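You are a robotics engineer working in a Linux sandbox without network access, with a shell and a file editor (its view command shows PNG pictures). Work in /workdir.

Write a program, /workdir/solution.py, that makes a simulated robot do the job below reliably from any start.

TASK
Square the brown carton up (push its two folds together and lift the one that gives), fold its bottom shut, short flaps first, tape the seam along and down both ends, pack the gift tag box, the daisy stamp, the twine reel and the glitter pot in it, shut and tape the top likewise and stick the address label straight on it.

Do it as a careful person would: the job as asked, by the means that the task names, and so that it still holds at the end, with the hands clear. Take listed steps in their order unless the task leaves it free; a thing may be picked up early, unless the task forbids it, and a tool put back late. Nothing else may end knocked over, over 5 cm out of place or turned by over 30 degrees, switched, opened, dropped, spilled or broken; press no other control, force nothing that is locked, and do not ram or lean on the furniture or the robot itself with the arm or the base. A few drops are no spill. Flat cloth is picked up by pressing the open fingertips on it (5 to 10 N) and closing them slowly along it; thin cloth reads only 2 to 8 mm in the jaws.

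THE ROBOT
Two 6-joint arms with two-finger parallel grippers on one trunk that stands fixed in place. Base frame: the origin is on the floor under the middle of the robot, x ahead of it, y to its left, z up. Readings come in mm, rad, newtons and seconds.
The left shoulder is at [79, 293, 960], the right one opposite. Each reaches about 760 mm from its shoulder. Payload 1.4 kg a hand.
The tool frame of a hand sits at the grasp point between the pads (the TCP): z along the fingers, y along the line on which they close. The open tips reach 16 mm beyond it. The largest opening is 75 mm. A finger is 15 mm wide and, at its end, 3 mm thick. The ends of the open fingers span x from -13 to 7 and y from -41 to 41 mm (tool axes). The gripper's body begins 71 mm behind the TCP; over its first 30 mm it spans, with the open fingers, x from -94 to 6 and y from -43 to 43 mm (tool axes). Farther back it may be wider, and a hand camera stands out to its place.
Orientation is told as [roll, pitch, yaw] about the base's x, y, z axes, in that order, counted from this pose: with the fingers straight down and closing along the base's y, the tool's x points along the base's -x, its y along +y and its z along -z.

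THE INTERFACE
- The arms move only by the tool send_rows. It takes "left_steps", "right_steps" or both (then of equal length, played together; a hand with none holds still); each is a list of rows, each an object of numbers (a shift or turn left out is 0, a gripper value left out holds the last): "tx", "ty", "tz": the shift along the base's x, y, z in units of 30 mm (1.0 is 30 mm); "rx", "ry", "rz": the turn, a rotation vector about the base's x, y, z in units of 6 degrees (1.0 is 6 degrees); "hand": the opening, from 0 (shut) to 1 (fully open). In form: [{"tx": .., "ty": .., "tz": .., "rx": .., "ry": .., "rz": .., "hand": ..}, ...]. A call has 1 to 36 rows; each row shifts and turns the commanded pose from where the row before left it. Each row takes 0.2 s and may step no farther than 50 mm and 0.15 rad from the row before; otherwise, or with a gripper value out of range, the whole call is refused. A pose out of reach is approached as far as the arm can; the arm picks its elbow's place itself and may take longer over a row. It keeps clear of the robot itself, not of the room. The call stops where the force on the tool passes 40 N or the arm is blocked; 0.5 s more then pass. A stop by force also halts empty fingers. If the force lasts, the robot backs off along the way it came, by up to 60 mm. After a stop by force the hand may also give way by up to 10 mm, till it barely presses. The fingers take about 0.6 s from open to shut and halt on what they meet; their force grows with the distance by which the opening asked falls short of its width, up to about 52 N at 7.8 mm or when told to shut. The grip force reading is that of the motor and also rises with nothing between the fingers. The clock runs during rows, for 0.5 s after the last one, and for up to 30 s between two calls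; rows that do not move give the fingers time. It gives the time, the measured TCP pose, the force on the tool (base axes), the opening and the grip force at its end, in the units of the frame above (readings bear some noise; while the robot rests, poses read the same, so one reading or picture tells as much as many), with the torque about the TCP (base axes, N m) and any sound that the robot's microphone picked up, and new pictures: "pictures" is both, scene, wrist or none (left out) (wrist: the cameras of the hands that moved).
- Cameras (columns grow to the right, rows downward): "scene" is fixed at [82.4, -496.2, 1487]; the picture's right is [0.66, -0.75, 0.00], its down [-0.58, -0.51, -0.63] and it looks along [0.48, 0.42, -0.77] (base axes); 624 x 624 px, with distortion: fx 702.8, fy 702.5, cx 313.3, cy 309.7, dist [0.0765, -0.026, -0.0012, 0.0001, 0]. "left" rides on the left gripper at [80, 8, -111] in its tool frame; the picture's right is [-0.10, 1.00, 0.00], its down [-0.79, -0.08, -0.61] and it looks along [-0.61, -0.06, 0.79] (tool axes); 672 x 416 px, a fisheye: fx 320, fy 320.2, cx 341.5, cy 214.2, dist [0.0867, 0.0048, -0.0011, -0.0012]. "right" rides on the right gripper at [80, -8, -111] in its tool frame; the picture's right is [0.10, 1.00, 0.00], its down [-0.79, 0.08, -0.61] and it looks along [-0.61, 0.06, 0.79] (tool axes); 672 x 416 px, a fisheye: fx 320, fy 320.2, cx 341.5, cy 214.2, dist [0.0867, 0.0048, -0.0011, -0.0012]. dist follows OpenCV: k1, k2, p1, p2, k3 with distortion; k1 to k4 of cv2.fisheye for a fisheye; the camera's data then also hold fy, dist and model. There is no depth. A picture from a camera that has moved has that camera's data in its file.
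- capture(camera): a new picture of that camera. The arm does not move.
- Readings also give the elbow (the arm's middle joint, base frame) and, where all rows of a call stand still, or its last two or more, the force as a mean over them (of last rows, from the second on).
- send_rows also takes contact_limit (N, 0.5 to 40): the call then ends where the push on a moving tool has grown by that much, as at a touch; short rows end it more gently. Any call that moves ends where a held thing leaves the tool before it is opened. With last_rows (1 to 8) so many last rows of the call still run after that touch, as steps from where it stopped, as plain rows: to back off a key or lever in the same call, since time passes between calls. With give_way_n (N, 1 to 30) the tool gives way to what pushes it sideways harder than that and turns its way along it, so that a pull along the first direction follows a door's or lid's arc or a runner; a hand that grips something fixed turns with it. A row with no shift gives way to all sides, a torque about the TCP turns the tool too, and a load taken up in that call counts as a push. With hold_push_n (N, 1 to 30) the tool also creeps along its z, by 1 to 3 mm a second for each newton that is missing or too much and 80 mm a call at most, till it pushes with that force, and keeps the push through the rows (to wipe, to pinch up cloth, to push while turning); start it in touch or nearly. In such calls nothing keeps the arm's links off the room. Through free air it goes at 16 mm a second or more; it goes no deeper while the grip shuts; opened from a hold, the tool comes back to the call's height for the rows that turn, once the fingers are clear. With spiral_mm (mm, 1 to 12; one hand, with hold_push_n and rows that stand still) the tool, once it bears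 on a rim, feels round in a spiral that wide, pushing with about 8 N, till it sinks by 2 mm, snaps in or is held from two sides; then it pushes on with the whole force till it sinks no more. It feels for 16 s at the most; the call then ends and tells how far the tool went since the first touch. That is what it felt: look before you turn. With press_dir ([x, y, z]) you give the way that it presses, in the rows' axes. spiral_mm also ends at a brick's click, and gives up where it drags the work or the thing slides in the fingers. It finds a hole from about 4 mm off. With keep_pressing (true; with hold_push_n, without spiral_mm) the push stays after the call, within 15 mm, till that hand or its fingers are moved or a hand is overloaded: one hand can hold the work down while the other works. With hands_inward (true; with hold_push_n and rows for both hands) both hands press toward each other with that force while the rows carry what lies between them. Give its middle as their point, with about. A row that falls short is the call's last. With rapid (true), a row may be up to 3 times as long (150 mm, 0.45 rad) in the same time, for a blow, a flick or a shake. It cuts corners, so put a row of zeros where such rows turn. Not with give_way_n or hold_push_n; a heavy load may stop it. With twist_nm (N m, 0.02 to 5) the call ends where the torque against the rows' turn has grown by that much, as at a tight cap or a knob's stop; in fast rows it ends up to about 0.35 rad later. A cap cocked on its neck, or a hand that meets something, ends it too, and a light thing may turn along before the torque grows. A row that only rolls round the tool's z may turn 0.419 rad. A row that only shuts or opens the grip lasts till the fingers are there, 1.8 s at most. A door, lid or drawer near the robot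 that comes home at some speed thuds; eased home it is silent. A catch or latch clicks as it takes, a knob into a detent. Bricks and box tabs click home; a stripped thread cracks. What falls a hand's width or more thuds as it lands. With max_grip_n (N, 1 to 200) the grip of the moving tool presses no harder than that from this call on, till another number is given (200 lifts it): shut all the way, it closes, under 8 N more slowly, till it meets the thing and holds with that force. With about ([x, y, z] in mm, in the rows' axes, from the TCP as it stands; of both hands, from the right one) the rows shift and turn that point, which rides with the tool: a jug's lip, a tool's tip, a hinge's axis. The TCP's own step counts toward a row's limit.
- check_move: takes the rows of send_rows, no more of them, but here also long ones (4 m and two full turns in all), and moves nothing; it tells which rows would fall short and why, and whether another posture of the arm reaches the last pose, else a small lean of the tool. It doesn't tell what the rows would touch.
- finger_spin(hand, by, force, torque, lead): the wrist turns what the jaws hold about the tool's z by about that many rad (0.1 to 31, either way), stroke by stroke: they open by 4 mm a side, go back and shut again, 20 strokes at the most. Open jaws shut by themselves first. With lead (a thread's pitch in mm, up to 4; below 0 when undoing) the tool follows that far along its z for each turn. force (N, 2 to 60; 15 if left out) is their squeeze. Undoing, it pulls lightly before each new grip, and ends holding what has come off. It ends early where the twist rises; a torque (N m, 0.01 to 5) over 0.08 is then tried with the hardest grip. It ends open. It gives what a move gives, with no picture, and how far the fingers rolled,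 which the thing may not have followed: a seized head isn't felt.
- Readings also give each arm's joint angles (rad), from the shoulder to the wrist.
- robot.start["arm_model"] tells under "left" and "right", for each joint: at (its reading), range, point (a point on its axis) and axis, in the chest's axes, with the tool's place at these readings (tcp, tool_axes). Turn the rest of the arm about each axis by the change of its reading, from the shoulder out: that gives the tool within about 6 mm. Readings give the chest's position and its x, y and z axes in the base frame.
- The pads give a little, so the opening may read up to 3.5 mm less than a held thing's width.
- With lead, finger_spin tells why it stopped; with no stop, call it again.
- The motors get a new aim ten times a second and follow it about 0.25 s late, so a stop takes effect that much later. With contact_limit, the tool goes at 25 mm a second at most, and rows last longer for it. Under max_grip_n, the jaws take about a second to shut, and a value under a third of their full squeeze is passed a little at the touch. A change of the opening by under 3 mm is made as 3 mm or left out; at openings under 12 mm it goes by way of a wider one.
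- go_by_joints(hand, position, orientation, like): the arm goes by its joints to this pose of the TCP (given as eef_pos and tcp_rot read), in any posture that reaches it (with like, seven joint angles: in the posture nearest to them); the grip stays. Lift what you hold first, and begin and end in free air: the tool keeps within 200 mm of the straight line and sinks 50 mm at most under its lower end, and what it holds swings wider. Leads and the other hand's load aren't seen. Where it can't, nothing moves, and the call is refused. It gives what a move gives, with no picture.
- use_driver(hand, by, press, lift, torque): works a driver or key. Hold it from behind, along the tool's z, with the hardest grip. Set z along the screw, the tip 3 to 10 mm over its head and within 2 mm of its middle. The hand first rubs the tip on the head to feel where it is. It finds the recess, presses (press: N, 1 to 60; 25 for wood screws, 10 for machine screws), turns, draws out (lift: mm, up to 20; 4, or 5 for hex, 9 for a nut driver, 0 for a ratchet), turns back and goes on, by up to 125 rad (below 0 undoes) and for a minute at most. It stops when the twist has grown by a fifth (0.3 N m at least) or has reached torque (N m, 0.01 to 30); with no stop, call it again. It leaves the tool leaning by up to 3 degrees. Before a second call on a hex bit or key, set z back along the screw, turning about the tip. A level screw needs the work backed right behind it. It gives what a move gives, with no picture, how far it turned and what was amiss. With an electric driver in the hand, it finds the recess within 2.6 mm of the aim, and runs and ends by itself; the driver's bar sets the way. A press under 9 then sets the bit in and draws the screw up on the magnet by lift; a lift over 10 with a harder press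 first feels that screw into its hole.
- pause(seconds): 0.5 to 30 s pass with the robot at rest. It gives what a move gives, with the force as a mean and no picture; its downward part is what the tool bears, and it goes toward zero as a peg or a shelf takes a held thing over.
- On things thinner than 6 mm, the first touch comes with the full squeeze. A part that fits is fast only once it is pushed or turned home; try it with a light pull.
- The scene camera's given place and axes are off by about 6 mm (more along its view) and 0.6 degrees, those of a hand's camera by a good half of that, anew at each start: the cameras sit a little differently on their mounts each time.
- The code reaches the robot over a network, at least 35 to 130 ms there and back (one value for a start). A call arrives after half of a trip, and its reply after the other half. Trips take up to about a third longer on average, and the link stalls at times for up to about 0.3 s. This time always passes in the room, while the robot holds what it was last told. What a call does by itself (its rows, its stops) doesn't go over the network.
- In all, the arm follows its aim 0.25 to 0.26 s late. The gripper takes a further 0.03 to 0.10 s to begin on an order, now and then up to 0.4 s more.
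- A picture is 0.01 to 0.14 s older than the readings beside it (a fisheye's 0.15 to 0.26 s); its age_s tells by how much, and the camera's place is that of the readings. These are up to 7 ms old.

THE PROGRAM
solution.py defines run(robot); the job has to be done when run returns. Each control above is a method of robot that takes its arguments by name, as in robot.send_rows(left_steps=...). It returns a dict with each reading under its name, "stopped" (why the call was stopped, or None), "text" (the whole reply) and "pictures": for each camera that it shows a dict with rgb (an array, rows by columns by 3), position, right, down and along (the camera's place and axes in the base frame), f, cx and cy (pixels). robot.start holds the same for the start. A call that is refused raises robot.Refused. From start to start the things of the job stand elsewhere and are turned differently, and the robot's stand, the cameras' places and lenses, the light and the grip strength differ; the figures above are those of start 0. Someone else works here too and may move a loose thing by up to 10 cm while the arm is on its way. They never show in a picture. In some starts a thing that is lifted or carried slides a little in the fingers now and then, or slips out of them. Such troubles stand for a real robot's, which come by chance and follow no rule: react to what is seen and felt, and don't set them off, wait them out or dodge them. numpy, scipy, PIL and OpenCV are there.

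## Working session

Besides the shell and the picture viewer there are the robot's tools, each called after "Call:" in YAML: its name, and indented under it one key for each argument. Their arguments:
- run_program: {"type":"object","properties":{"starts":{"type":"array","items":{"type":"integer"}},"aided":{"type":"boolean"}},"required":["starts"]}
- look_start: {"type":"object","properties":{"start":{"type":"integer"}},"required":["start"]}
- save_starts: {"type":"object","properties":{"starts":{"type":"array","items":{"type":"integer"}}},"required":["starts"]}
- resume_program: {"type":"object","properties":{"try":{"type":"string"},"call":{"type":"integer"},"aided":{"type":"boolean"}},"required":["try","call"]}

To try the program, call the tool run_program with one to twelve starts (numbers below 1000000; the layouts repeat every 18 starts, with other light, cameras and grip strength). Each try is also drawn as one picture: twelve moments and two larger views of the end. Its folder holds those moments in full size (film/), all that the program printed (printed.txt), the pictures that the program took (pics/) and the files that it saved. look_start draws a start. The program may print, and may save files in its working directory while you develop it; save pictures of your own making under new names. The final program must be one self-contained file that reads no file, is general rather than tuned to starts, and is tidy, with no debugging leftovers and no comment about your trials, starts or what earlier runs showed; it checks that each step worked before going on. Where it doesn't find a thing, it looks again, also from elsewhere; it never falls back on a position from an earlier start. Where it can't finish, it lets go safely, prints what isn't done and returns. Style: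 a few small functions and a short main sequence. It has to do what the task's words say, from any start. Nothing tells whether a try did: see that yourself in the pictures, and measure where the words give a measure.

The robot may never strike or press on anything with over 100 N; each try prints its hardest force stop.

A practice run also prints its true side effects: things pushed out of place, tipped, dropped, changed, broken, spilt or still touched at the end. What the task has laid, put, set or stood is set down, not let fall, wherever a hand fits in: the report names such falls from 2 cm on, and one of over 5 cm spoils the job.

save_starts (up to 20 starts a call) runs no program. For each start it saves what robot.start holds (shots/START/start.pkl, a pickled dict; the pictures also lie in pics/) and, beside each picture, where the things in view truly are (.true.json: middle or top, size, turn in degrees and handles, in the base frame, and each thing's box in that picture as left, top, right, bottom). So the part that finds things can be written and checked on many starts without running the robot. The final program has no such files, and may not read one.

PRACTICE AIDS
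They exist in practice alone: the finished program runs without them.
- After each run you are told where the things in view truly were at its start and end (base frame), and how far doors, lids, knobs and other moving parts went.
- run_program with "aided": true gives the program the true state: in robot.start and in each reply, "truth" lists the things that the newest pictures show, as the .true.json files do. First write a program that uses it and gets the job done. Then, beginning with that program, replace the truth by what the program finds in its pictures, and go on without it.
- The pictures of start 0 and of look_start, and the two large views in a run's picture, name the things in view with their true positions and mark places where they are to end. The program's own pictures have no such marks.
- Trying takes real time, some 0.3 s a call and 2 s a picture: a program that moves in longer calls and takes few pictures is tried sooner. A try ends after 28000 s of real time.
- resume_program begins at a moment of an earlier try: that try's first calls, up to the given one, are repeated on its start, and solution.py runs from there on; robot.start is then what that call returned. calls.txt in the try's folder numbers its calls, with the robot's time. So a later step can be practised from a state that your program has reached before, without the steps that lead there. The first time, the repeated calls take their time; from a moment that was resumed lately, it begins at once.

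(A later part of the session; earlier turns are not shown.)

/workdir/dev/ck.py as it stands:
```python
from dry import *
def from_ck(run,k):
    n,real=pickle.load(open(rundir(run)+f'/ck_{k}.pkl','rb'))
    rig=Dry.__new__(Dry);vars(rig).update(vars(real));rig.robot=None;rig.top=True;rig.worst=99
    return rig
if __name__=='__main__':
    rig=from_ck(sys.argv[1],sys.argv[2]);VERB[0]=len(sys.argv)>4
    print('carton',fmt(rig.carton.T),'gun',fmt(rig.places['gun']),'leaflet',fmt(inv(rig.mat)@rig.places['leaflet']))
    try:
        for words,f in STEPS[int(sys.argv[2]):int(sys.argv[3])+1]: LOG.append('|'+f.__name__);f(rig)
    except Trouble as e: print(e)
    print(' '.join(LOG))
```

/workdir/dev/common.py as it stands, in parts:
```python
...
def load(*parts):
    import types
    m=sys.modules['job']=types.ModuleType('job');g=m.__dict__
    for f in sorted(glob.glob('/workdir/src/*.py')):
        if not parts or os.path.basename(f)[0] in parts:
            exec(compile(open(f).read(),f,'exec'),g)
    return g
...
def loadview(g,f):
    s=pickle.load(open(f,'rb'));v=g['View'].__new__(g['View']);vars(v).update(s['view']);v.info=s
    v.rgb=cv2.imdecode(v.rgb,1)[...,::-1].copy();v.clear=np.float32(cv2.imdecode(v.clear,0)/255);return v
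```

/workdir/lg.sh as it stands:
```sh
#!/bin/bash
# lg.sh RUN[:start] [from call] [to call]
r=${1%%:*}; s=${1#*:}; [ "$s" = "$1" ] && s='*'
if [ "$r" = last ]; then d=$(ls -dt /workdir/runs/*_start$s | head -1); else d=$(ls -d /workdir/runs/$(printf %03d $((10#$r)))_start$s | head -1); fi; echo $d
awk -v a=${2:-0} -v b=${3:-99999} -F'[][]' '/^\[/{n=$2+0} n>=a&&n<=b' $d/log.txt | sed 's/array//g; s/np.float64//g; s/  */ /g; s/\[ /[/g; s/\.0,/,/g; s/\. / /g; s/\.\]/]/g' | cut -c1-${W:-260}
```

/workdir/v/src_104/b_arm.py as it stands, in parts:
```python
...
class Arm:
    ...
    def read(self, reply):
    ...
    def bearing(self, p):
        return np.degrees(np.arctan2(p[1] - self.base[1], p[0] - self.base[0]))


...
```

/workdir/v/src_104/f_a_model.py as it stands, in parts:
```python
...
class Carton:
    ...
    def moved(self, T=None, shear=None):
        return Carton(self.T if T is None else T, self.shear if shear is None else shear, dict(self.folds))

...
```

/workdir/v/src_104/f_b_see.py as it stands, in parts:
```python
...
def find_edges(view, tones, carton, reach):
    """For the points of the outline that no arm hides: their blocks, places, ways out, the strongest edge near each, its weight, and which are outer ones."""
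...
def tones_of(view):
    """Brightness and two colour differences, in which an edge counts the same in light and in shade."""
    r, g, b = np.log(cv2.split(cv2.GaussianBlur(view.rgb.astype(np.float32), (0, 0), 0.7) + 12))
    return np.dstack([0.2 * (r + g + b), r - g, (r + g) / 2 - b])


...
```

```bash
cd /workdir/dev; cat dry.py | head -60; cat > t1.py <<'E'
from ck import *
g=sys.modules['job'].__dict__
orig=g['smoothest']
last={}
def sm(arm,poses,*a,**k):
    r=orig(arm,poses,*a,**k); last['p']=r[2]; return r
g['smoothest']=sm
for run in sys.argv[1:]:
    rig=from_ck(run,8)
    c=rig.carton
    spot=g['spots'](rig,(470,-90),lambda place: rig.right.bearing(place)+42,78,g['box'](-60,135,-108,108),g['vec']([-55,0],[0,-102],[0,102]))[3 if run=='104:66' else 0]
    g['tip_over'](rig,spot)
    P=last['p']
    tilts=np.array([0,0,0,0,10,20,30,40,50,60,70,76,82,87,90,90.])
    fr=g['slide'](c.T,spot,np.minimum(tilts/60,1))@g['pose'](R=g['turn'](g['Y'],-tilts))
    print(run)
    for k in (3,4,5,6,7,9,11):
        n=P[k,:3,:3].T@fr[k,:3,0]; u=P[k,:3,:3].T@fr[k,:3,2]
        print('  ',tilts[k],'normal in tool',n,'slope %.2f'%g['touch'](np.zeros(3),fr[k,:3,0],P[k,:3,:3])[1],'up in tool',u)
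E
python3 t1.py 104:60 104:55 104:66 104:61 104:83 104:70 102:46 101:28
```

```text
"""Kinematic rehearsal of the job's steps in all layouts."""
from common import *
import time,traceback
g=load();globals().update({k:v for k,v in g.items() if k[:2]!='__'})
LAY=pickle.load(open('/workdir/dev/layouts.pkl','rb'))
def true_layout(s):
    d=dict(LAY[s]);t=truth(s)
    mat=d['mat']
    off=vec(-10,-2,0)
    def P(n,z,dy=90):
        return flat_pose(*(vec(*t[n]['centre'])+off)[:2],heading(mat)+wrap(t[n]['yaw']+dy-heading(mat),180),z)
    if 'address label' in t: d['label']=P('address label',815)
    else: d['label']=mat@pose((80,310,75))
    if 'picking tray' in t: d['tray']=P('picking tray',740)
    else: d['tray']=mat@pose((-100,320,0))
    return d
LOG=[];VERB=[False]
class Dry(Rehearsal):
    def adopt(s,arm,merit,mark,path):
        if s.top: LOG.append('%s%.0f'%(arm.side[0],mark)+'!'*int(mark<0))
        if VERB[0]: print('     ','' if s.top else '   (trial)',sys._getframe(1).f_code.co_name,sys._getframe(2).f_code.co_name,arm.side,'%.1f %.1f'%(merit,mark))
        return path if s.top else Rehearsal.adopt(s,arm,merit,mark,path)
    def expect(s,fact,words):
        if not fact and 'no place' in words: raise Trouble(words)
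    def travel(s,arm,goal,things=(),**k):
        try: Rehearsal.travel(s,arm,goal,things)
        except Trouble:
            if VERB[0]: print('      NOWAY',arm.side,sys._getframe(1).f_code.co_name,sys._getframe(2).f_code.co_name)
            if not s.top: raise
            LOG.append('NOWAY'+arm.side[0]+'!');s.move({arm:goal})
def trial(rig,least):
    t=Dry(rig,least);t.top=False;return t
def note(*a):
    if a[0]=='rehearsed': LOG.append('<%s:%s>'%(a[2][0] if a[2] else '',a[3]))
    if a[0]=='strength' and sys._getframe(1).f_locals['rig'].top: LOG.append('S%d/%d,%.2f,%.2f'%a[1:])
g['note']=note;g['Rehearsal']=trial
for n in ('snap','brief','gunlog','located','noted'): g[n]=lambda *a,**k:None
def setup(s):
    d=true_layout(s)
    rig=Dry.__new__(Dry);rig.robot=None;rig.top=True;rig.worst=99;rig.least=-2.5
    rig.left,rig.right=rig.arms=Arm('left'),Arm('right');rig.mat=mat=d['mat'];rig.scene_camera=pose(start(s)['pictures']['scene']['position']);rig.or_else=[];rig.unsure=[];rig.packed={};rig.sounds=''
    for a in rig.arms: a.goal=a.aim=a.reading=pose((270,-a.sign*300,1010),turn(Y,-15)@DOWN);a.q=a.wanted=a.joints(a.goal)[0];a.width=40;a.force=np.zeros(3)
    rig.places={"table":mat,"room":mat,"trunk":np.eye(4),"leaflet":d['leaflet']@pose(-10*X,turn(Y,42)),"gun":d['gun'],"feeder":d['label'],"label":d['label'],"tray":d['tray']}
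    rig.places.update({n:d['tray']@pose((x,y,4),turn(Z,90)) for n,(x,y) in zip(GOODS,((42,38),(-42,-42),(-42,42),(42,-47)))})
    rig.homes={};rig.carton=lying(flat_pose(*d['flat'][:2,3],heading(d['flat'])),FLAT)
    rig.rest(*rig.arms)
    return rig
Arm.accept=lambda s:None
def fmt(T): return '(%.0f,%.0f,%.0f)'%(T[0,3],T[1,3],heading(T))
def main(job):
    ss=[int(x) for x in sys.argv[1].split(',')] if len(sys.argv)>1 and sys.argv[1]!='all' else range(18)
    VERB[0]=len(sys.argv)>2 and sys.argv[2]=='v'
    def one(s):
        LOG.clear();rig=setup(s);t=time.time()
        try: job(rig,s)
        except Trouble as e: LOG.append('TROUBLE '+str(e))
        print(s,' '.join(LOG),'cpu%.0f'%(time.time()-t),flush=True)
    ss=list(ss)
    if len(ss)>1 and os.fork()==0:
        for s in ss[1::2]: one(s)
104:60
   0.0 normal in tool [-0.83  0.35 -0.43] slope 0.36 up in tool [ 0.01 -0.77 -0.64]
   10.0 normal in tool [-0.79  0.24 -0.56] slope 0.52 up in tool [ 0.15 -0.82 -0.55]
   20.0 normal in tool [-0.73  0.11 -0.68] slope 0.66 up in tool [ 0.28 -0.86 -0.44]
   30.0 normal in tool [-0.64 -0.02 -0.77] slope 0.77 up in tool [ 0.38 -0.87 -0.3 ]
   40.0 normal in tool [-0.54 -0.15 -0.83] slope 0.80 up in tool [ 0.47 -0.87 -0.14]
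   60.0 normal in tool [-0.31 -0.42 -0.85] slope 0.77 up in tool [ 0.56 -0.81  0.19]
   76.0 normal in tool [-0.14 -0.63 -0.77] slope 0.64 up in tool [ 0.62 -0.66  0.42]
104:55
   0.0 normal in tool [-0.82  0.36 -0.44] slope 0.37 up in tool [ 0.01 -0.77 -0.64]
   10.0 normal in tool [-0.78  0.25 -0.58] slope 0.53 up in tool [ 0.15 -0.82 -0.55]
   20.0 normal in tool [-0.71  0.13 -0.7 ] slope 0.67 up in tool [ 0.27 -0.86 -0.43]
   30.0 normal in tool [-0.62 -0.   -0.79] slope 0.79 up in tool [ 0.37 -0.88 -0.29]
   40.0 normal in tool [-0.51 -0.14 -0.85] slope 0.82 up in tool [ 0.44 -0.89 -0.13]
   60.0 normal in tool [-0.29 -0.41 -0.87] slope 0.78 up in tool [ 0.52 -0.83  0.21]
   76.0 normal in tool [-0.13 -0.62 -0.77] slope 0.65 up in tool [ 0.58 -0.68  0.45]
104:66
   0.0 normal in tool [-0.83  0.36 -0.44] slope 0.37 up in tool [ 0.01 -0.77 -0.64]
   10.0 normal in tool [-0.77  0.26 -0.59] slope 0.54 up in tool [ 0.15 -0.82 -0.55]
   20.0 normal in tool [-0.69  0.14 -0.71] slope 0.68 up in tool [ 0.26 -0.87 -0.42]
   30.0 normal in tool [-0.59  0.02 -0.81] slope 0.81 up in tool [ 0.35 -0.9  -0.27]
   40.0 normal in tool [-0.47 -0.11 -0.87] slope 0.85 up in tool [ 0.41 -0.9  -0.11]
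   60.0 normal in tool [-0.25 -0.39 -0.89] slope 0.81 up in tool [ 0.45 -0.86  0.25]
   76.0 normal in tool [-0.11 -0.61 -0.78] slope 0.66 up in tool [ 0.5  -0.72  0.49]
104:61
   0.0 normal in tool [-0.76  0.53 -0.37] slope 0.27 up in tool [-0.32 -0.81 -0.5 ]
   10.0 normal in tool [-0.78  0.39 -0.48] slope 0.40 up in tool [-0.18 -0.89 -0.42]
   20.0 normal in tool [-0.78  0.24 -0.57] slope 0.53 up in tool [-0.05 -0.95 -0.32]
   30.0 normal in tool [-0.76  0.08 -0.65] slope 0.63 up in tool [ 0.07 -0.98 -0.2 ]
   40.0 normal in tool [-0.72 -0.09 -0.69] slope 0.68 up in tool [ 0.19 -0.98 -0.07]
   60.0 normal in tool [-0.58 -0.41 -0.7 ] slope 0.62 up in tool [ 0.38 -0.9   0.21]
   76.0 normal in tool [-0.46 -0.64 -0.61] slope 0.49 up in tool [ 0.52 -0.75  0.4 ]
104:83
   0.0 normal in tool [-0.75  0.53 -0.38] slope 0.28 up in tool [-0.32 -0.81 -0.5 ]
   10.0 normal in tool [-0.77  0.4  -0.5 ] slope 0.42 up in tool [-0.19 -0.89 -0.42]
   20.0 normal in tool [-0.76  0.25 -0.6 ] slope 0.55 up in tool [-0.06 -0.95 -0.31]
   30.0 normal in tool [-0.73  0.09 -0.68] slope 0.66 up in tool [ 0.06 -0.98 -0.19]
   40.0 normal in tool [-0.69 -0.08 -0.72] slope 0.71 up in tool [ 0.16 -0.99 -0.05]
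   60.0 normal in tool [-0.55 -0.41 -0.73] slope 0.65 up in tool [ 0.33 -0.91  0.26]
   76.0 normal in tool [-0.44 -0.64 -0.63] slope 0.50 up in tool [ 0.47 -0.76  0.45]
104:70
   0.0 normal in tool [-0.79  0.51 -0.33] slope 0.23 up in tool [-0.32 -0.81 -0.5 ]
   10.0 normal in tool [-0.81  0.38 -0.44] slope 0.37 up in tool [-0.18 -0.89 -0.43]
   20.0 normal in tool [-0.81  0.23 -0.54] slope 0.49 up in tool [-0.04 -0.94 -0.34]
   30.0 normal in tool [-0.78  0.07 -0.62] slope 0.60 up in tool [ 0.09 -0.97 -0.22]
   40.0 normal in tool [-0.74 -0.09 -0.67] slope 0.65 up in tool [ 0.21 -0.97 -0.09]
   60.0 normal in tool [-0.59 -0.41 -0.69] slope 0.61 up in tool [ 0.4  -0.9   0.19]
   76.0 normal in tool [-0.46 -0.64 -0.61] slope 0.48 up in tool [ 0.55 -0.75  0.38]
102:46
   0.0 normal in tool [-0.67  0.58 -0.47] slope 0.35 up in tool [-0.19 -0.74 -0.64]
   10.0 normal in tool [-0.65  0.46 -0.61] slope 0.51 up in tool [-0.08 -0.83 -0.55]
   20.0 normal in tool [-0.62  0.32 -0.72] slope 0.66 up in tool [ 0.02 -0.91 -0.42]
   30.0 normal in tool [-0.56  0.17 -0.81] slope 0.77 up in tool [ 0.11 -0.96 -0.28]
   40.0 normal in tool [-0.5   0.01 -0.87] slope 0.86 up in tool [ 0.17 -0.98 -0.11]
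   60.0 normal in tool [-0.36 -0.32 -0.88] slope 0.81 up in tool [ 0.25 -0.94  0.23]
   76.0 normal in tool [-0.28 -0.56 -0.78] slope 0.67 up in tool [ 0.34 -0.82  0.47]
101:28
   0.0 normal in tool [-0.63  0.59 -0.5 ] slope 0.38 up in tool [-0.19 -0.74 -0.64]
   10.0 normal in tool [-0.62  0.47 -0.63] slope 0.54 up in tool [-0.08 -0.84 -0.54]
   20.0 normal in tool [-0.59  0.33 -0.74] slope 0.67 up in tool [ 0.01 -0.91 -0.42]
   30.0 normal in tool [-0.55  0.17 -0.82] slope 0.78 up in tool [ 0.1  -0.96 -0.27]
   40.0 normal in tool [-0.49  0.01 -0.87] slope 0.87 up in tool [ 0.17 -0.98 -0.11]
   60.0 normal in tool [-0.37 -0.32 -0.87] slope 0.81 up in tool [ 0.26 -0.94  0.23]
   76.0 normal in tool [-0.28 -0.56 -0.78] slope 0.66 up in tool [ 0.35 -0.81  0.46]
```

```bash
cd /workdir; W=200 ./lg.sh 104:74 225 380 | grep -v "CHECKP\|approach\| [lr] \[" | cut -c1-200 | sed 's/np.int64//g' | head -60; cd dev; DRAW=1 python3 sheet.py 104:74 250-316 100,100,520,520 400 4
```

```text
/workdir/runs/104_start74
[225] [335 -114 866] -68.0 90 rb146 lb90 lw87 folded
[232] fit 18 [(-1, (218), (10))]
[232] located [411.2 -87.2 867 ] shear -1.3 moved [2.6 0.3] err [4.2 1.2 1 ] -0.5 tilt 90 flaps [88 105 0 0] lb90 rb87 lw87
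[232] ===== fold the bottom's long flaps
[233] fit 18 [(-1, (222), (6))]
[233] located [411.1 -87.3 867 ] shear -1.2 moved [0.1 0.1] err [4.1 1.1 1 ] -0.6 tilt 90 flaps [88 105 0 0] lb90 rb87 lw87
[233] rehearsed trial [0] 4.5
[233] plan left 104.6 11.0 fold_longs/shift/hold
[237] fit 18 [(-1, (215), (15))]
[239] pinched [2.7]
[245] fit 18 [(-3, (181), (10))]
[245] located [451.6 -122.3 867 ] shear -2.6 moved [7 0.7] err [3.9 3 1 ] 0.2 tilt 90 flaps [88 105 0 0] lb90 rb87 lw87
[246] plan right 101.4 8.4 fold_longs/ready_gun/swing_gun/take_gun/reach_for/way_to
[250] find gun hand score 0.64 moved [5.9 0.5] err [-2.5 -1.1] 0.3
[253] gun width 21.8 1.3036277298047097e-15
[262] find gun scene score 0.80 moved [7.4 1.4]
[262] plan left 108.2 8.2 fold_longs/fold_both_longs/bend
[266] fit 18 [(-2, (188), (7))]
[268] pinched [2.7]
[271] [398 -180 866] -40.0 90 lb90 fb47 rb87 lw88 bent
[276] fit 18 [(-2, (183), (11))]
[276] located [454.6 -121.9 867 ] shear -2.5 moved [3 0.7] err [4.4 2.8 1 ] -0.4 tilt 90 flaps [88 105 0 9] lb90 fb25 rb87 lw88
[276] TROUBLE a long flap did not stay bent persist/fold_longs/fold_both_longs/expect
[277] [398 -181 866] -40.0 90 lb90 fb25 rb87 lw88 trouble
[284] fit 18 [(-2, (190), (4))]
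[284] located [454.7 -121.9 867 ] shear -2.4 moved [0.1 0 ] err [4.5 2.9 1 ] -0.4 tilt 90 flaps [88 105 0 9] 
[284] rehearsed trial [0] 4.1
[284] plan left 108.1 8.1 fold_longs/fold_both_longs/bend
[288] fit 18 [(-2, (185), (9))]
[290] pinched [2.4]
[293] [408 -187 867] -41.0 90 lb90 fb48 rb86 lw88 bent
[298] fit 18 [(-3, (189), (6))]
[298] located [465.3 -128.3 867 ] shear -2.6 moved [12.4 0.2] err [5.2 3.3 1 ] -0.2 tilt 90 flaps [88 105 0 9] lb90 fb26 rb86 lw87
[298] TROUBLE a long flap did not stay bent persist/fold_longs/fold_both_longs/expect
[299] [408 -188 866] -40.0 90 lb90 fb26 rb86 lw87 trouble
[306] fit 18 [(-3, (192), (4))]
[306] located [465.4 -128.3 867 ] shear -2.6 moved [0.1 0 ] err [5.2 3.4 1 ] -0.3 tilt 90 flaps [88 105 0 9] 
[306] rehearsed trial [0] 4.5
[306] plan left 108.5 8.5 fold_longs/fold_both_longs/bend
[312] fit 18 [(-3, (194), (2))]
[314] pinched [0.0]
[314] TROUBLE the fingers missed the flap persist/fold_longs/fold_both_longs/bend/pinch/expect
[315] [431 -203 866] -37.0 90 lb90 fb26 rb86 lw87 trouble
[322] fit 18 [(-3, (185), (10))]
[322] located [483.9 -141.3 867 ] shear -3.2 moved [22.6 3.9] err [4.1 2.6 1 ] 0.6 tilt 90 flaps [88 105 0 9] 
[322] rehearsed trial [0] 4.5
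[322] plan left 104.9 11.7 fold_longs/shift/hold
[326] fit 18 [(-3, (185), (8))]
[328] pinched [2.7]
[336] fit 18 [(-3, (181), (10))]
[336] located [457.3 -122.8 867 ] shear -2.9 moved [1.4 0.3] err [4.6 3.4 1 ] 0.6 tilt 90 flaps [88 105 0 9] lb90 fb26 rb86 lw87
[336] plan left 108.3 8.3 fold_longs/fold_both_longs/bend
[340] fit 18 [(-3, (184), (11))]
[342] pinched [2.4]
[345] [414 -191 866] -40.0 90 lb90 fb48 rb86 ft4 lw87 bent
[350] fit 18 [(-3, (186), (6))]
[350] located [471 -130.6 867 ] shear -2.8 moved [15.8 0 ] err [5.4 4.6 1 ] 0.5 tilt 90 flaps [88 105 0 9] lb90 fb26 rb86 lw87
[350] TROUBLE a long flap did not stay bent persist/fold_longs/fold_both_longs/expect
[351] [414 -192 866] -40.0 90 lb90 fb26 rb86 lw87 trouble
/workdir/runs/104_start74 11
```

View /workdir/v/a.png

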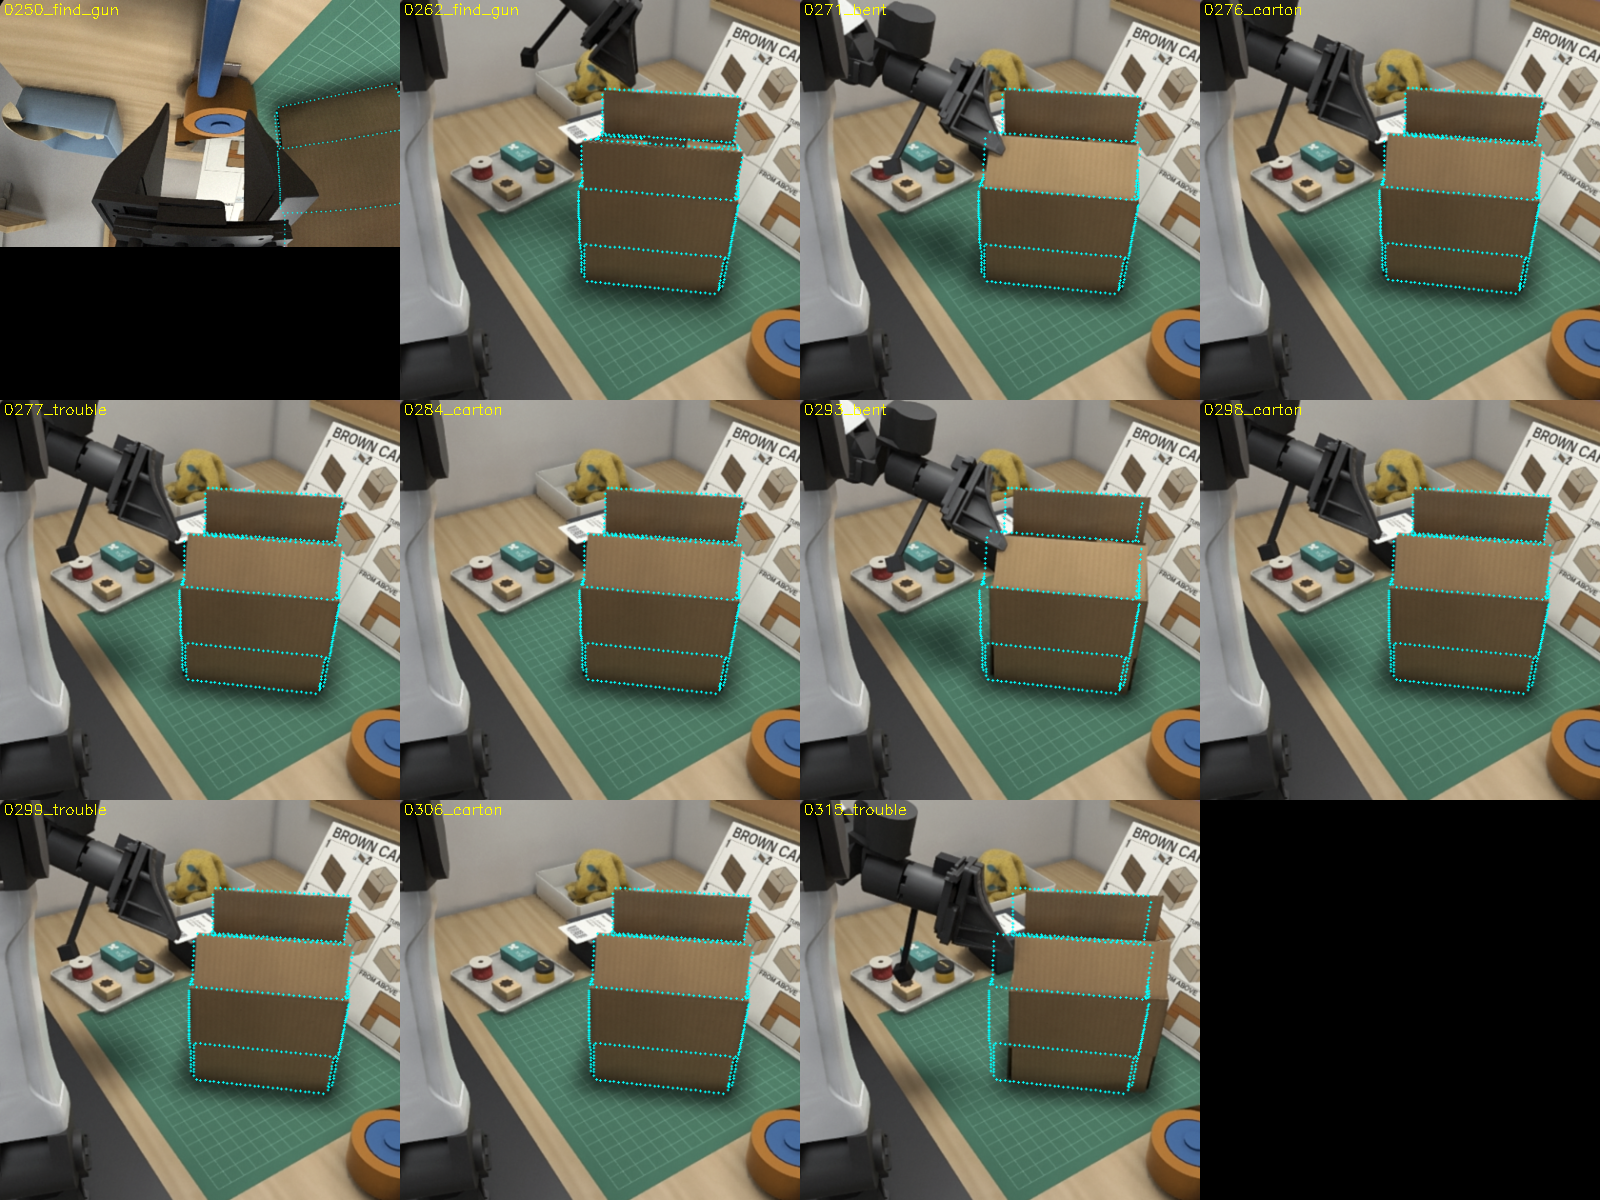

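```bash
cd /workdir/dev; cat > t2.py <<'E'
from common import *
g=load();globals().update({k:v for k,v in g.items() if k[:2]!='__'})
import re
for d in sorted(glob.glob('/workdir/runs/10[24]_*')):
    log=open(d+'/log.txt').read().splitlines()
    prev=None
    for f in sorted(glob.glob(d+'/v_*.pkl')):
        nm=os.path.basename(f)[7:-4]
        if nm=='carton' and prev in('bent','pressed'):
            v=loadview(g,f);c=v.info['carton'];s=v.info['seen']
            T=v.info['truth']
            tr=' '.join(f"{''.join(w[0] for w in n.split()[:2])}{t['now']:.0f}" for n,t in T.items() if 'now' in t and 5<abs(t['now'])<80 and 'wall' not in n)
            out=[]
            for side in (-1,1):
                e=c.folds['long',side,1]
                if 20<e<60 and (prev=='pressed' or side==1 or c.folds['long',1,1]<20):
                    tones=tones_of(v);sc=[]
                    for a in list(range(-12,int(e)+3,3)):
                        t=s.moved();t.folds['long',side,1]=a
                        sc.append(((find_edges(v,tones,t,2.5)[4]-0.3).sum(),a))
                    near=max(x for x in sc if abs(x[1]-e)<=9);far=max(x for x in sc if abs(x[1]-e)>12);zero=max(x for x in sc if abs(x[1])<=4)
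                    out.append('side%d exp%.0f near@%d far@%d %+.1f zero %+.1f'%(side,e,near[1],far[1],far[0]-near[0],zero[0]-near[0]))
            if out: print(d[-12:],os.path.basename(f)[2:6],prev,tr,'|',' | '.join(out),flush=True)
        prev=nm
E
timeout 500 python3 t2.py 2>&1 | cut -c1-170 | head -90
```

```text
/102_start36 0308 pressed  | side-1 exp52 near@54 far@9 -21.3 zero -46.3 | side1 exp52 near@54 far@21 -28.9 zero -32.8
/102_start36 0801 pressed  | side-1 exp52 near@54 far@39 -21.1 zero -52.0 | side1 exp52 near@54 far@30 -34.0 zero -43.1
/102_start37 0319 pressed  | side-1 exp52 near@45 far@12 +30.7 zero +3.3 | side1 exp52 near@48 far@39 -17.8 zero -27.4
/102_start37 0367 pressed bb53 | side-1 exp52 near@45 far@9 +15.0 zero -7.9 | side1 exp52 near@48 far@-12 -16.7 zero -19.2
/102_start37 0422 pressed bb53 | side-1 exp52 near@45 far@9 +16.7 zero -8.0 | side1 exp52 near@54 far@-12 -7.5 zero -9.2
/102_start37 0473 pressed bb53 | side-1 exp52 near@45 far@9 +20.0 zero -5.5 | side1 exp52 near@54 far@-6 -11.6 zero -12.8
/102_start37 0522 pressed bb53 | side-1 exp52 near@45 far@9 +15.9 zero -7.3 | side1 exp52 near@54 far@-9 -12.0 zero -14.8
/102_start40 0525 bent fb30 | side-1 exp32 near@27 far@18 -0.2 zero -14.2
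/102_start40 0539 bent bb31 fb30 | side1 exp32 near@33 far@-6 -27.7 zero -28.5
/102_start40 0559 pressed  | side-1 exp52 near@54 far@21 -12.1 zero -40.7 | side1 exp52 near@54 far@-9 -29.2 zero -30.1
/102_start40 1058 pressed  | side-1 exp52 near@45 far@3 +29.7 zero +29.7 | side1 exp52 near@54 far@18 +26.7 zero +1.3
/102_start43 0312 pressed  | side-1 exp52 near@45 far@9 +31.3 zero +13.8 | side1 exp52 near@51 far@24 -32.6 zero -33.8
/102_start43 0367 pressed  | side-1 exp52 near@45 far@12 +29.2 zero +12.2 | side1 exp52 near@54 far@27 -33.4 zero -35.4
/102_start43 0418 pressed  | side-1 exp52 near@45 far@9 +28.1 zero +8.1 | side1 exp52 near@51 far@30 -26.9 zero -27.8
/102_start43 0484 pressed  | side-1 exp52 near@45 far@9 +32.1 zero +16.0 | side1 exp52 near@51 far@30 -29.7 zero -30.7
/102_start45 0309 pressed  | side-1 exp52 near@45 far@12 +23.3 zero -1.2 | side1 exp52 near@54 far@27 -28.9 zero -32.6
/102_start45 0364 pressed  | side-1 exp52 near@45 far@12 +12.9 zero -12.0 | side1 exp52 near@54 far@27 -30.2 zero -33.8
/102_start45 0415 pressed  | side-1 exp52 near@45 far@12 +19.8 zero -7.0 | side1 exp52 near@54 far@27 -32.1 zero -34.7
/102_start45 0467 pressed  | side-1 exp52 near@45 far@9 +25.5 zero +2.5 | side1 exp52 near@54 far@27 -30.3 zero -34.5
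/102_start46 0338 pressed  | side-1 exp52 near@54 far@6 -13.9 zero -18.6 | side1 exp52 near@54 far@39 -29.3 zero -44.5
/102_start46 0770 pressed  | side-1 exp52 near@54 far@39 -10.5 zero -42.3 | side1 exp52 near@54 far@24 -14.8 zero -20.9
/102_start51 0294 bent fb30 | side-1 exp32 near@30 far@18 -2.5 zero -14.7
/102_start51 0308 bent bb31 fb30 | side1 exp32 near@33 far@15 -28.7 zero -32.2
/102_start51 0331 pressed  | side-1 exp52 near@54 far@18 -16.2 zero -39.0 | side1 exp52 near@54 far@-6 -34.7 zero -35.4
/102_start51 1004 pressed  | side-1 exp52 near@54 far@15 +2.2 zero -31.1 | side1 exp52 near@54 far@-12 -25.7 zero -27.0
104_start104 0392 bent fb25 bb-5 | side-1 exp27 near@24 far@12 -31.6 zero -37.6
104_start104 0407 bent bb26 fb25 | side1 exp27 near@27 far@9 -43.0 zero -43.6
/104_start55 0276 bent fb25 | side-1 exp27 near@24 far@12 -11.9 zero -14.7
/104_start55 0290 bent bb25 fb25 | side1 exp27 near@27 far@12 -25.9 zero -27.8
/104_start55 0314 pressed  | side-1 exp52 near@48 far@33 -6.6 zero -37.8 | side1 exp52 near@54 far@36 -37.1 zero -48.2
/104_start60 0259 bent fb26 | side-1 exp27 near@21 far@12 -5.7 zero -23.3
/104_start60 0273 bent bb25 fb26 | side1 exp27 near@27 far@12 -27.3 zero -28.7
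/104_start60 0299 pressed  | side-1 exp52 near@54 far@39 -10.2 zero -33.5 | side1 exp52 near@54 far@36 -28.5 zero -34.3
/104_start61 0302 bent fb25 | side-1 exp27 near@24 far@12 -15.9 zero -16.7
/104_start61 0316 bent bb25 fb25 | side1 exp27 near@27 far@-12 -34.1 zero -34.6
/104_start61 0341 pressed  | side-1 exp52 near@51 far@39 -2.6 zero -34.7 | side1 exp52 near@54 far@39 -18.1 zero -23.3
/104_start61 0816 bent bt25 | side-1 exp27 near@24 far@12 -15.7 zero -18.8
/104_start61 0830 bent ft26 bt25 | side1 exp27 near@27 far@-6 -27.4 zero -28.7
/104_start61 0856 pressed  | side-1 exp52 near@54 far@39 +1.8 zero -32.1 | side1 exp52 near@54 far@-9 -43.9 zero -44.3
/104_start61 0895 pressed  | side-1 exp52 near@54 far@39 +0.7 zero -32.7 | side1 exp52 near@54 far@-9 -42.9 zero -43.6
/104_start63 0282 bent fb25 | side-1 exp27 near@27 far@12 -19.6 zero -23.5
/104_start63 0296 bent bb26 fb25 | side1 exp27 near@27 far@12 -29.0 zero -31.5
/104_start63 0324 pressed  | side-1 exp52 near@54 far@39 -13.8 zero -49.4 | side1 exp52 near@51 far@21 -35.0 zero -38.7
/104_start66 0303 bent fb26 | side-1 exp27 near@27 far@-12 -15.4 zero -18.1
/104_start66 0317 bent bb25 fb25 | side1 exp27 near@27 far@12 -23.5 zero -29.9
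/104_start66 0341 pressed  | side-1 exp52 near@54 far@39 -22.3 zero -53.7 | side1 exp52 near@51 far@39 -21.1 zero -28.1
/104_start66 0821 bent bt25 | side-1 exp27 near@24 far@12 -17.9 zero -21.1
/104_start66 0835 bent ft26 bt25 | side1 exp27 near@27 far@12 -26.7 zero -27.9
/104_start66 0861 pressed  | side-1 exp52 near@54 far@33 -13.2 zero -44.8 | side1 exp52 near@54 far@-12 -46.6 zero -48.6
/104_start70 0250 bent fb25 | side-1 exp27 near@21 far@12 -12.1 zero -16.7
/104_start70 0264 bent bb26 fb25 | side1 exp27 near@27 far@12 -17.4 zero -22.2
/104_start70 0288 pressed  | side-1 exp52 near@54 far@39 -15.9 zero -44.0 | side1 exp52 near@54 far@15 -31.2 zero -34.2
/104_start70 0676 bent bt25 | side-1 exp27 near@27 far@12 -12.7 zero -17.3
/104_start70 0690 bent ft26 bt25 | side1 exp27 near@27 far@12 -24.4 zero -25.9
/104_start70 0717 pressed  | side-1 exp52 near@51 far@39 -12.1 zero -43.9 | side1 exp52 near@51 far@30 -21.7 zero -22.2
/104_start74 0276 bent fb25 | side-1 exp27 near@27 far@9 +21.4 zero -3.6
/104_start74 0298 bent fb26 | side-1 exp27 near@27 far@9 +21.3 zero -5.1
/104_start74 0350 bent fb26 | side-1 exp27 near@27 far@9 +24.5 zero -2.4
/104_start76 0279 bent fb25 | side-1 exp27 near@24 far@12 -21.4 zero -30.3
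/104_start76 0293 bent bb26 fb25 | side1 exp27 near@27 far@12 -26.4 zero -30.5
/104_start76 0318 pressed  | side-1 exp52 near@54 far@39 -12.1 zero -50.8 | side1 exp52 near@51 far@39 -26.4 zero -52.9
/104_start76 0846 bent bt25 | side-1 exp27 near@24 far@12 -20.7 zero -26.2
/104_start76 0860 bent ft26 bt25 | side1 exp27 near@27 far@12 -34.9 zero -38.3
/104_start76 0890 pressed  | side-1 exp52 near@54 far@39 -7.8 zero -40.3 | side1 exp52 near@51 far@36 -37.7 zero -65.6
/104_start83 0279 bent fb25 | side-1 exp27 near@24 far@12 -17.6 zero -23.7
/104_start83 0294 bent bb26 fb25 | side1 exp27 near@27 far@12 -25.8 zero -29.2
/104_start83 0321 pressed  | side-1 exp52 near@54 far@39 -5.3 zero -31.3 | side1 exp52 near@51 far@36 -28.0 zero -52.0
/104_start83 0774 bent bt25 | side-1 exp27 near@24 far@12 -18.8 zero -24.9
/104_start83 0787 bent ft26 bt25 | side1 exp27 near@27 far@12 -35.3 zero -38.8
/104_start83 0813 pressed  | side-1 exp52 near@54 far@39 -12.9 zero -34.9 | side1 exp52 near@51 far@36 -27.7 zero -60.8
/104_start95 0392 bent fb25 | side-1 exp27 near@21 far@12 -22.4 zero -30.3
/104_start95 0410 bent bb26 fb24 | side1 exp27 near@27 far@12 -27.9 zero -31.3
```

```bash
cd /workdir; for s in 95 104; do awk '/===== fold the bottom.s short/{f=1} f' runs/104_start$s/log.txt | grep -v "CHECKP\|approach\| [lr] \[\|  fit" | cut -c1-200 | sed 's/np.int64//g' | head -75; done
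```

```text
[139] ===== fold the bottom's short flaps
[140] located [600.6  43.6 867. ] shear -0.7 moved [0.1 0.1] err [-3.4 -0.9  1. ] 0.9 tilt 90 flaps [0. 0. 0. 0.] lw88
[140] rehearsed trial [0] 0.5
[140] plan left 100.0 7.3 fold_shorts/shift/square
[140] plan right 96.8 5.7 fold_shorts/shift/square
[151] pinched [2.5, 2.5]
[157] located [466.8 153.  867. ] shear -2.3 moved [6.7 0.2] err [-4.9  1.8  1. ] 0.4 tilt 90 flaps [0. 0. 0. 0.] lw89
[157] plan left 98.4 0.4 fold_shorts/fold_both_shorts/bend
[166] pinched [2.5]
[169]     [393. 158. 867.] -89.0 90 rb56 lw86 bent
[174] located [462.8 153.7 867. ] shear -7.1 moved [4.  3.1] err [-4.7  1.9  1. ] 0.5 tilt 90 flaps [ 0.  31.4  0.   0. ] rb31 lw84
[174] plan left 103.3 8.9 fold_shorts/fold_both_shorts/fold_down/hold
[180] pinched [2.5]
[180] plan right 71.0 2.5 fold_shorts/fold_both_shorts/fold_down/sweep
[208]     [400. 154. 866.] -83.0 90 rb158 bb-3 lw88 folded
[215] located [471.5 158.4 867. ] shear -2.7 moved [9.8 4.5] err [-5.  -1.3  1. ] -0.0 tilt 90 flaps [ 0. 88.  0.  0.] bb-3 rb95 lw88
[215] plan left -4.0 -4.0 fold_shorts/fold_both_shorts/bend
[215] TROUBLE the left hand cannot get at its work persist/fold_shorts/fold_both_shorts/bend/either/adopt
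[216]     [400. 154. 866.] -83.0 90 bb-3 rb95 lw88 trouble
[223] located [471.7 158.6 867. ] shear -3.3 moved [0.2 0.1] err [-4.9 -0.1  1. ] -0.2 tilt 90 flaps [ 0. 88.  0.  0.] bb-3 lw88
[223] rehearsed trial [1] 2.5
[223] plan left 103.5 9.1 fold_shorts/shift/hold
[229] pinched [2.5]
[235] located [470.2 148.2 867. ] shear -3.4 moved [7. 4.] err [-4.6  0.3  1. ] 0.3 tilt 90 flaps [ 0. 88.  0.  0.] bb-3 rb95 lw87
[235] plan left 99.1 1.1 fold_shorts/fold_both_shorts/bend
[241] pinched [2.5]
[244]     [396. 144. 866.] -88.0 90 lb56 bb-3 rb95 lw87 bent
[249] located [468.5 142.6 867. ] shear -4.0 moved [5.8 1.2] err [-4.2  1.1  1. ] 0.1 tilt 90 flaps [31.4 88.   0.   0. ] lb31 bb-3 rb95 lw87
[249] plan right 103.7 10.5 fold_shorts/fold_both_shorts/fold_down/hold
[257] pinched [2.5]
[257] plan left 81.2 3.2 fold_shorts/fold_both_shorts/fold_down/sweep
[273]     [394. 142. 867.] -87.0 90 lb142 rb95 bb-3 lw92 folded
[279] located [466.7 141.1 867. ] shear -3.7 moved [2.4 0.9] err [-4.1  0.   1. ] 0.1 tilt 90 flaps [88. 88.  0.  0.] rb95 bb-3 lb84 lw87
[279] ===== fold the bottom's long flaps
[280] located [466.7 140.9 867. ] shear -3.8 moved [0.2 0. ] err [-4.  -0.1  1. ] 0.1 tilt 90 flaps [88. 88.  0.  0.] rb95 bb-3 lb84 lw87
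[280] rehearsed trial [1] 1.5
[280] plan left 98.3 4.3 fold_longs/shift/hold
[290] pinched [2.5]
[296] located [465.  130.5 867. ] shear -3.2 moved [8.1 0.2] err [-3.7 -0.8  1. ] 0.1 tilt 90 flaps [88. 88.  0.  0.] lb84 bb-3 rb95 lw87
[296] plan left 104.3 10.7 fold_longs/shift/hold
[304] pinched [2.5]
[310] located [468.1 132.4 867. ] shear -1.1 moved [4.8 1. ] err [-1.8 -1.6  1. ] -0.0 tilt 90 flaps [88. 88.  0.  0.] lb84 bb-3 rb95 lw87
[311] plan right 49.1 6.2 fold_longs/ready_gun/swing_gun/take_gun/reach_for/way_to
[315] find gun scene score 0.80 moved [0.1 0. ] err [-0.6 -1.8] 1.8
[320] gun width 24.9 12.000000000000005
[328] find gun scene score 0.71 moved [10.4  0. ]
[329] plan right 62.1 9.1 fold_longs/ready_gun/swing_gun/take_gun/reach_for/way_to
[336] find gun hand score 0.58 moved [17.2  2.1] err [-18.1  -7. ] -1.7
[336] plan right 62.5 9.5 fold_longs/ready_gun/swing_gun/take_gun/reach_for/way_to
[340] find gun hand score 0.61 moved [2.8 0.2] err [-15.2  -6.8] -1.5
[345] gun width 21.8 4.434521360733408e-15
[353] find gun scene score 0.50 moved [16.   2.5]
[354] plan right 62.7 9.7 fold_longs/ready_gun/swing_gun/take_gun/reach_for/way_to
[359] find gun hand score 0.57 moved [18.3  2.9] err [-18.3  -9. ] -1.7
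[359] plan right 63.0 10.0 fold_longs/ready_gun/swing_gun/take_gun/reach_for/way_to
[363] find gun hand score 0.58 moved [1.7 0.2] err [-17.  -10.1] -1.6
[368] gun width 21.8 1.0364356162100767e-15
[376] find gun scene score 0.69 moved [18.8  0.4]
[376] plan left 105.0 5.0 fold_longs/fold_both_longs/bend
[384] pinched [2.5]
[387]     [444.  58. 867.] -19.0 90 lb87 fb47 bb-3 rb95 lw90 bent
[392] located [466.4 132.9 867. ] shear 0.2 moved [1.8 0.7] err [-2.8 -1.3  1. ] -0.8 tilt 90 flaps [88.  88.   0.  26.9] lb86 fb25 bb-3 rb95 lw89
[392] plan left 104.5 4.5 fold_longs/fold_both_longs/bend
[401] pinched [2.5]
[404]     [443.  64. 866.] -18.0 90 lb86 bb49 fb24 rb95 lw89 bent
[410] located [463.8 133.3 867. ] shear 0.5 moved [2.6 1.4] err [-2.8 -1.5  1. ] -0.1 tilt 90 flaps [88.  88.  26.9 26.9] lb85 bb26 fb24 rb95 lw89
[411] plan left -82.0 -2.6 fold_longs/fold_both_longs/press_long/sweep
[411] TROUBLE the left hand cannot get at its work persist/fold_longs/fold_both_longs/press_long/sweep/adopt
[412]     [442.  62. 866.] -19.0 90 lb85 bb26 fb24 rb95 lw89 trouble
[419] located [463.9 133.2 867. ] shear 0.5 moved [0.1 0. ] err [-2.6 -1.6  1. ] -0.1 tilt 90 flaps [88.  88.  26.9 26.9] lb85 bb26 fb24 lw89
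[420] plan right 61.4 8.4 fold_longs/ready_gun/swing_gun/take_gun/reach_for/way_to
[424] find gun hand score 0.52 moved [18.3  1.9] err [-13.3 -14.5] -1.2
[424] plan right 62.3 9.3 fold_longs/ready_gun/swing_gun/take_gun/reach_for/way_to
[428] find gun hand score 0.54 moved [3.4 0.1] err [-13.9 -11.1] -1.1
[431] gun width 21.8 8.140014183782911e-15
[205] ===== fold the bottom's short flaps
[206] located [600.   36.8 867. ] shear -1.2 moved [0.1 0.1] err [-3.8 -4.   1. ] 0.0 tilt 90 flaps [0. 0. 0. 0.] bb-4 lw89
[206] rehearsed trial [0] 0.5
[206] plan left 100.0 7.2 fold_shorts/shift/square
[206] plan right 97.1 6.0 fold_shorts/shift/square
[217] pinched [2.5, 2.5]
[224] located [472.4 151.2 867. ] shear -4.2 moved [9.4 2.4] err [-2.2 -0.1  1. ] -0.6 tilt 90 flaps [0. 0. 0. 0.] bb-4 lw87
[224] plan left 98.8 0.8 fold_shorts/fold_both_shorts/bend
[231] pinched [2.5]
[234]     [397. 162. 866.] -88.0 90 rb55 bb-4 lw85 bent
[239] located [470.7 156.9 867. ] shear -7.6 moved [6.  0.9] err [-1.7  1.   1. ] -0.7 tilt 90 flaps [ 0.  31.4  0.   0. ] rb30 bb-4 lw84
[239] plan left 103.4 8.9 fold_shorts/fold_both_shorts/fold_down/hold
[244] pinched [2.5]
[244] plan right 5.5 -2.6 fold_shorts/fold_both_shorts/fold_down/sweep
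[244] TROUBLE the right hand cannot get at its work persist/fold_shorts/fold_both_shorts/fold_down/sweep/adopt
[245]     [396. 169. 867.] -87.0 90 bb-4 rb30 lw82 trouble
[252] located [470.1 159.5 867. ] shear -9.0 moved [2.6 0.2] err [-2.1 -0.3  1. ] -0.9 tilt 90 flaps [ 0.  31.4  0.   0. ] bb-4 lw82
[252] rehearsed trial [1] 0.5
[252] plan left 103.3 8.9 fold_shorts/shift/hold
[258] pinched [2.5]
[264] located [483.3 151.4 867. ] shear -10.2 moved [18.8 10. ] err [-1.4  0.9  1. ] -0.9 tilt 90 flaps [ 0.  31.4  0.   0. ] bb-4 rb30 lw81
[264] plan left 103.1 8.7 fold_shorts/fold_both_shorts/fold_down/hold
[269] pinched [2.5]
[269] plan right 1.2 -1.3 fold_shorts/fold_both_shorts/fold_down/sweep
[293]     [417. 139. 867.] -77.0 90 rb152 fb-2 bb-5 lw90 folded
[300] located [494.  153.9 867. ] shear -3.9 moved [11.   5.3] err [-2.5 -0.   1. ] -0.6 tilt 90 flaps [  0. 111.   0.   0.] bb-5 rb110 lw87
[300] plan left -2.1 -2.1 fold_shorts/fold_both_shorts/bend
[305] pinched [2.5]
[308]     [418. 140. 866.] -77.0 90 lb55 bb-5 rb91 lw87 bent
[313] located [490.8 153.4 867. ] shear -3.7 moved [3.3 1.8] err [-2.1 -0.4  1. ] -0.5 tilt 90 flaps [ 31.4 111.    0.    0. ] lb30 bb-5 rb91 lw87
[313] plan right 101.1 8.0 fold_shorts/fold_both_shorts/fold_down/hold
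[321] pinched [2.5]
[321] plan left 81.3 3.1 fold_shorts/fold_both_shorts/fold_down/sweep
[337]     [409. 139. 866.] -75.0 90 lb145 rb91 bb-5 lw92 folded
[343] located [483.9 151.3 867. ] shear -2.8 moved [7.1 1.4] err [-1.4 -2.5  1. ] -1.0 tilt 90 flaps [ 88. 111.   0.   0.] rb91 bb-5 lb86 lw87
[343] ===== fold the bottom's long flaps
[344] located [483.9 151.3 867. ] shear -2.9 moved [0.1 0. ] err [-1.5 -2.3  1. ] -1.1 tilt 90 flaps [ 88. 111.   0.   0.] rb91 bb-5 lb86 lw87
[344] rehearsed trial [1] 1.7
[344] plan left 102.6 9.4 fold_longs/shift/hold
[355] pinched [2.5]
[361] located [476.9 131.1 867. ] shear -1.5 moved [11.3  0.7] err [-1.6 -3.6  1. ] -1.0 tilt 90 flaps [ 88. 111.   0.   0.] lb86 bb-5 rb91 lw87
[362] plan right 88.6 2.4 fold_longs/ready_gun/swing_gun/take_gun/reach_for/way_to
[364] find gun scene score 0.59 moved [0.1 0. ] err [-1.6 -8.9] -0.7
[369] gun width 21.8 8.775259934903034e-15
[378] find gun scene score 0.57 moved [3.  0.2]
[378] plan left 105.4 5.4 fold_longs/fold_both_longs/bend
[384] pinched [2.5]
[387]     [454.  63. 866.] -18.0 90 lb88 fb47 bb-5 rb91 lw89 bent
[392] located [477.5 133.3 867. ] shear -0.9 moved [2.3 1. ] err [-2.4 -4.3  1. ] -1.0 tilt 90 flaps [ 88.  111.    0.   26.9] lb87 fb25 bb-5 rb91 lw88
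[392] plan left 104.5 4.5 fold_longs/fold_both_longs/bend
[398] pinched [2.5]
[401]     [455.  69. 866.] -17.0 90 lb87 bb48 fb25 rb91 bt2 lw88 bent
[407] located [476.7 135.3 867. ] shear -0.2 moved [2.1 0.6] err [-1.  -3.4  1. ] -0.6 tilt 90 flaps [ 88.  111.   26.9  26.9] lb86 bb26 fb25 rb91 lw89
[408] plan left -273.0 -53.6 fold_longs/fold_both_longs/press_long/sweep
[408] TROUBLE the left hand cannot get at its work persist/fold_longs/fold_both_longs/press_long/sweep/adopt
[409]     [453.  66. 866.] -18.0 90 lb86 bb26 fb25 rb91 lw89 trouble
[416] located [476.7 135.4 867. ] shear -0.1 moved [0.2 0.1] err [-1.1 -3.2  1. ] -0.7 tilt 90 flaps [ 88.  111.   26.9  26.9] lb86 bb26 fb25 lw89
[417] plan left -262.0 -53.6 fold_longs/fold_both_longs/press_long/sweep
[417] TROUBLE the left hand cannot get at its work persist/fold_longs/fold_both_longs/press_long/sweep/adopt
[418]     [453.  66. 866.] -18.0 90 lb86 bb26 fb25 lw89 trouble
[425] located [476.7 135.4 867. ] shear -0.1 moved [0. 0.] err [-1.1 -3.2  1. ] -0.7 tilt 90 flaps [ 88.  111.   26.9  26.9] lb86 bb26 fb25 lw89
[426] plan left -259.9 -53.6 fold_longs/fold_both_longs/press_long/sweep
[426] TROUBLE the left hand cannot get at its work persist/fold_longs/fold_both_longs/press_long/sweep/adopt
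[427]     [453.  66. 866.] -18.0 90 lb86 bb26 fb25 lw89 trouble
```

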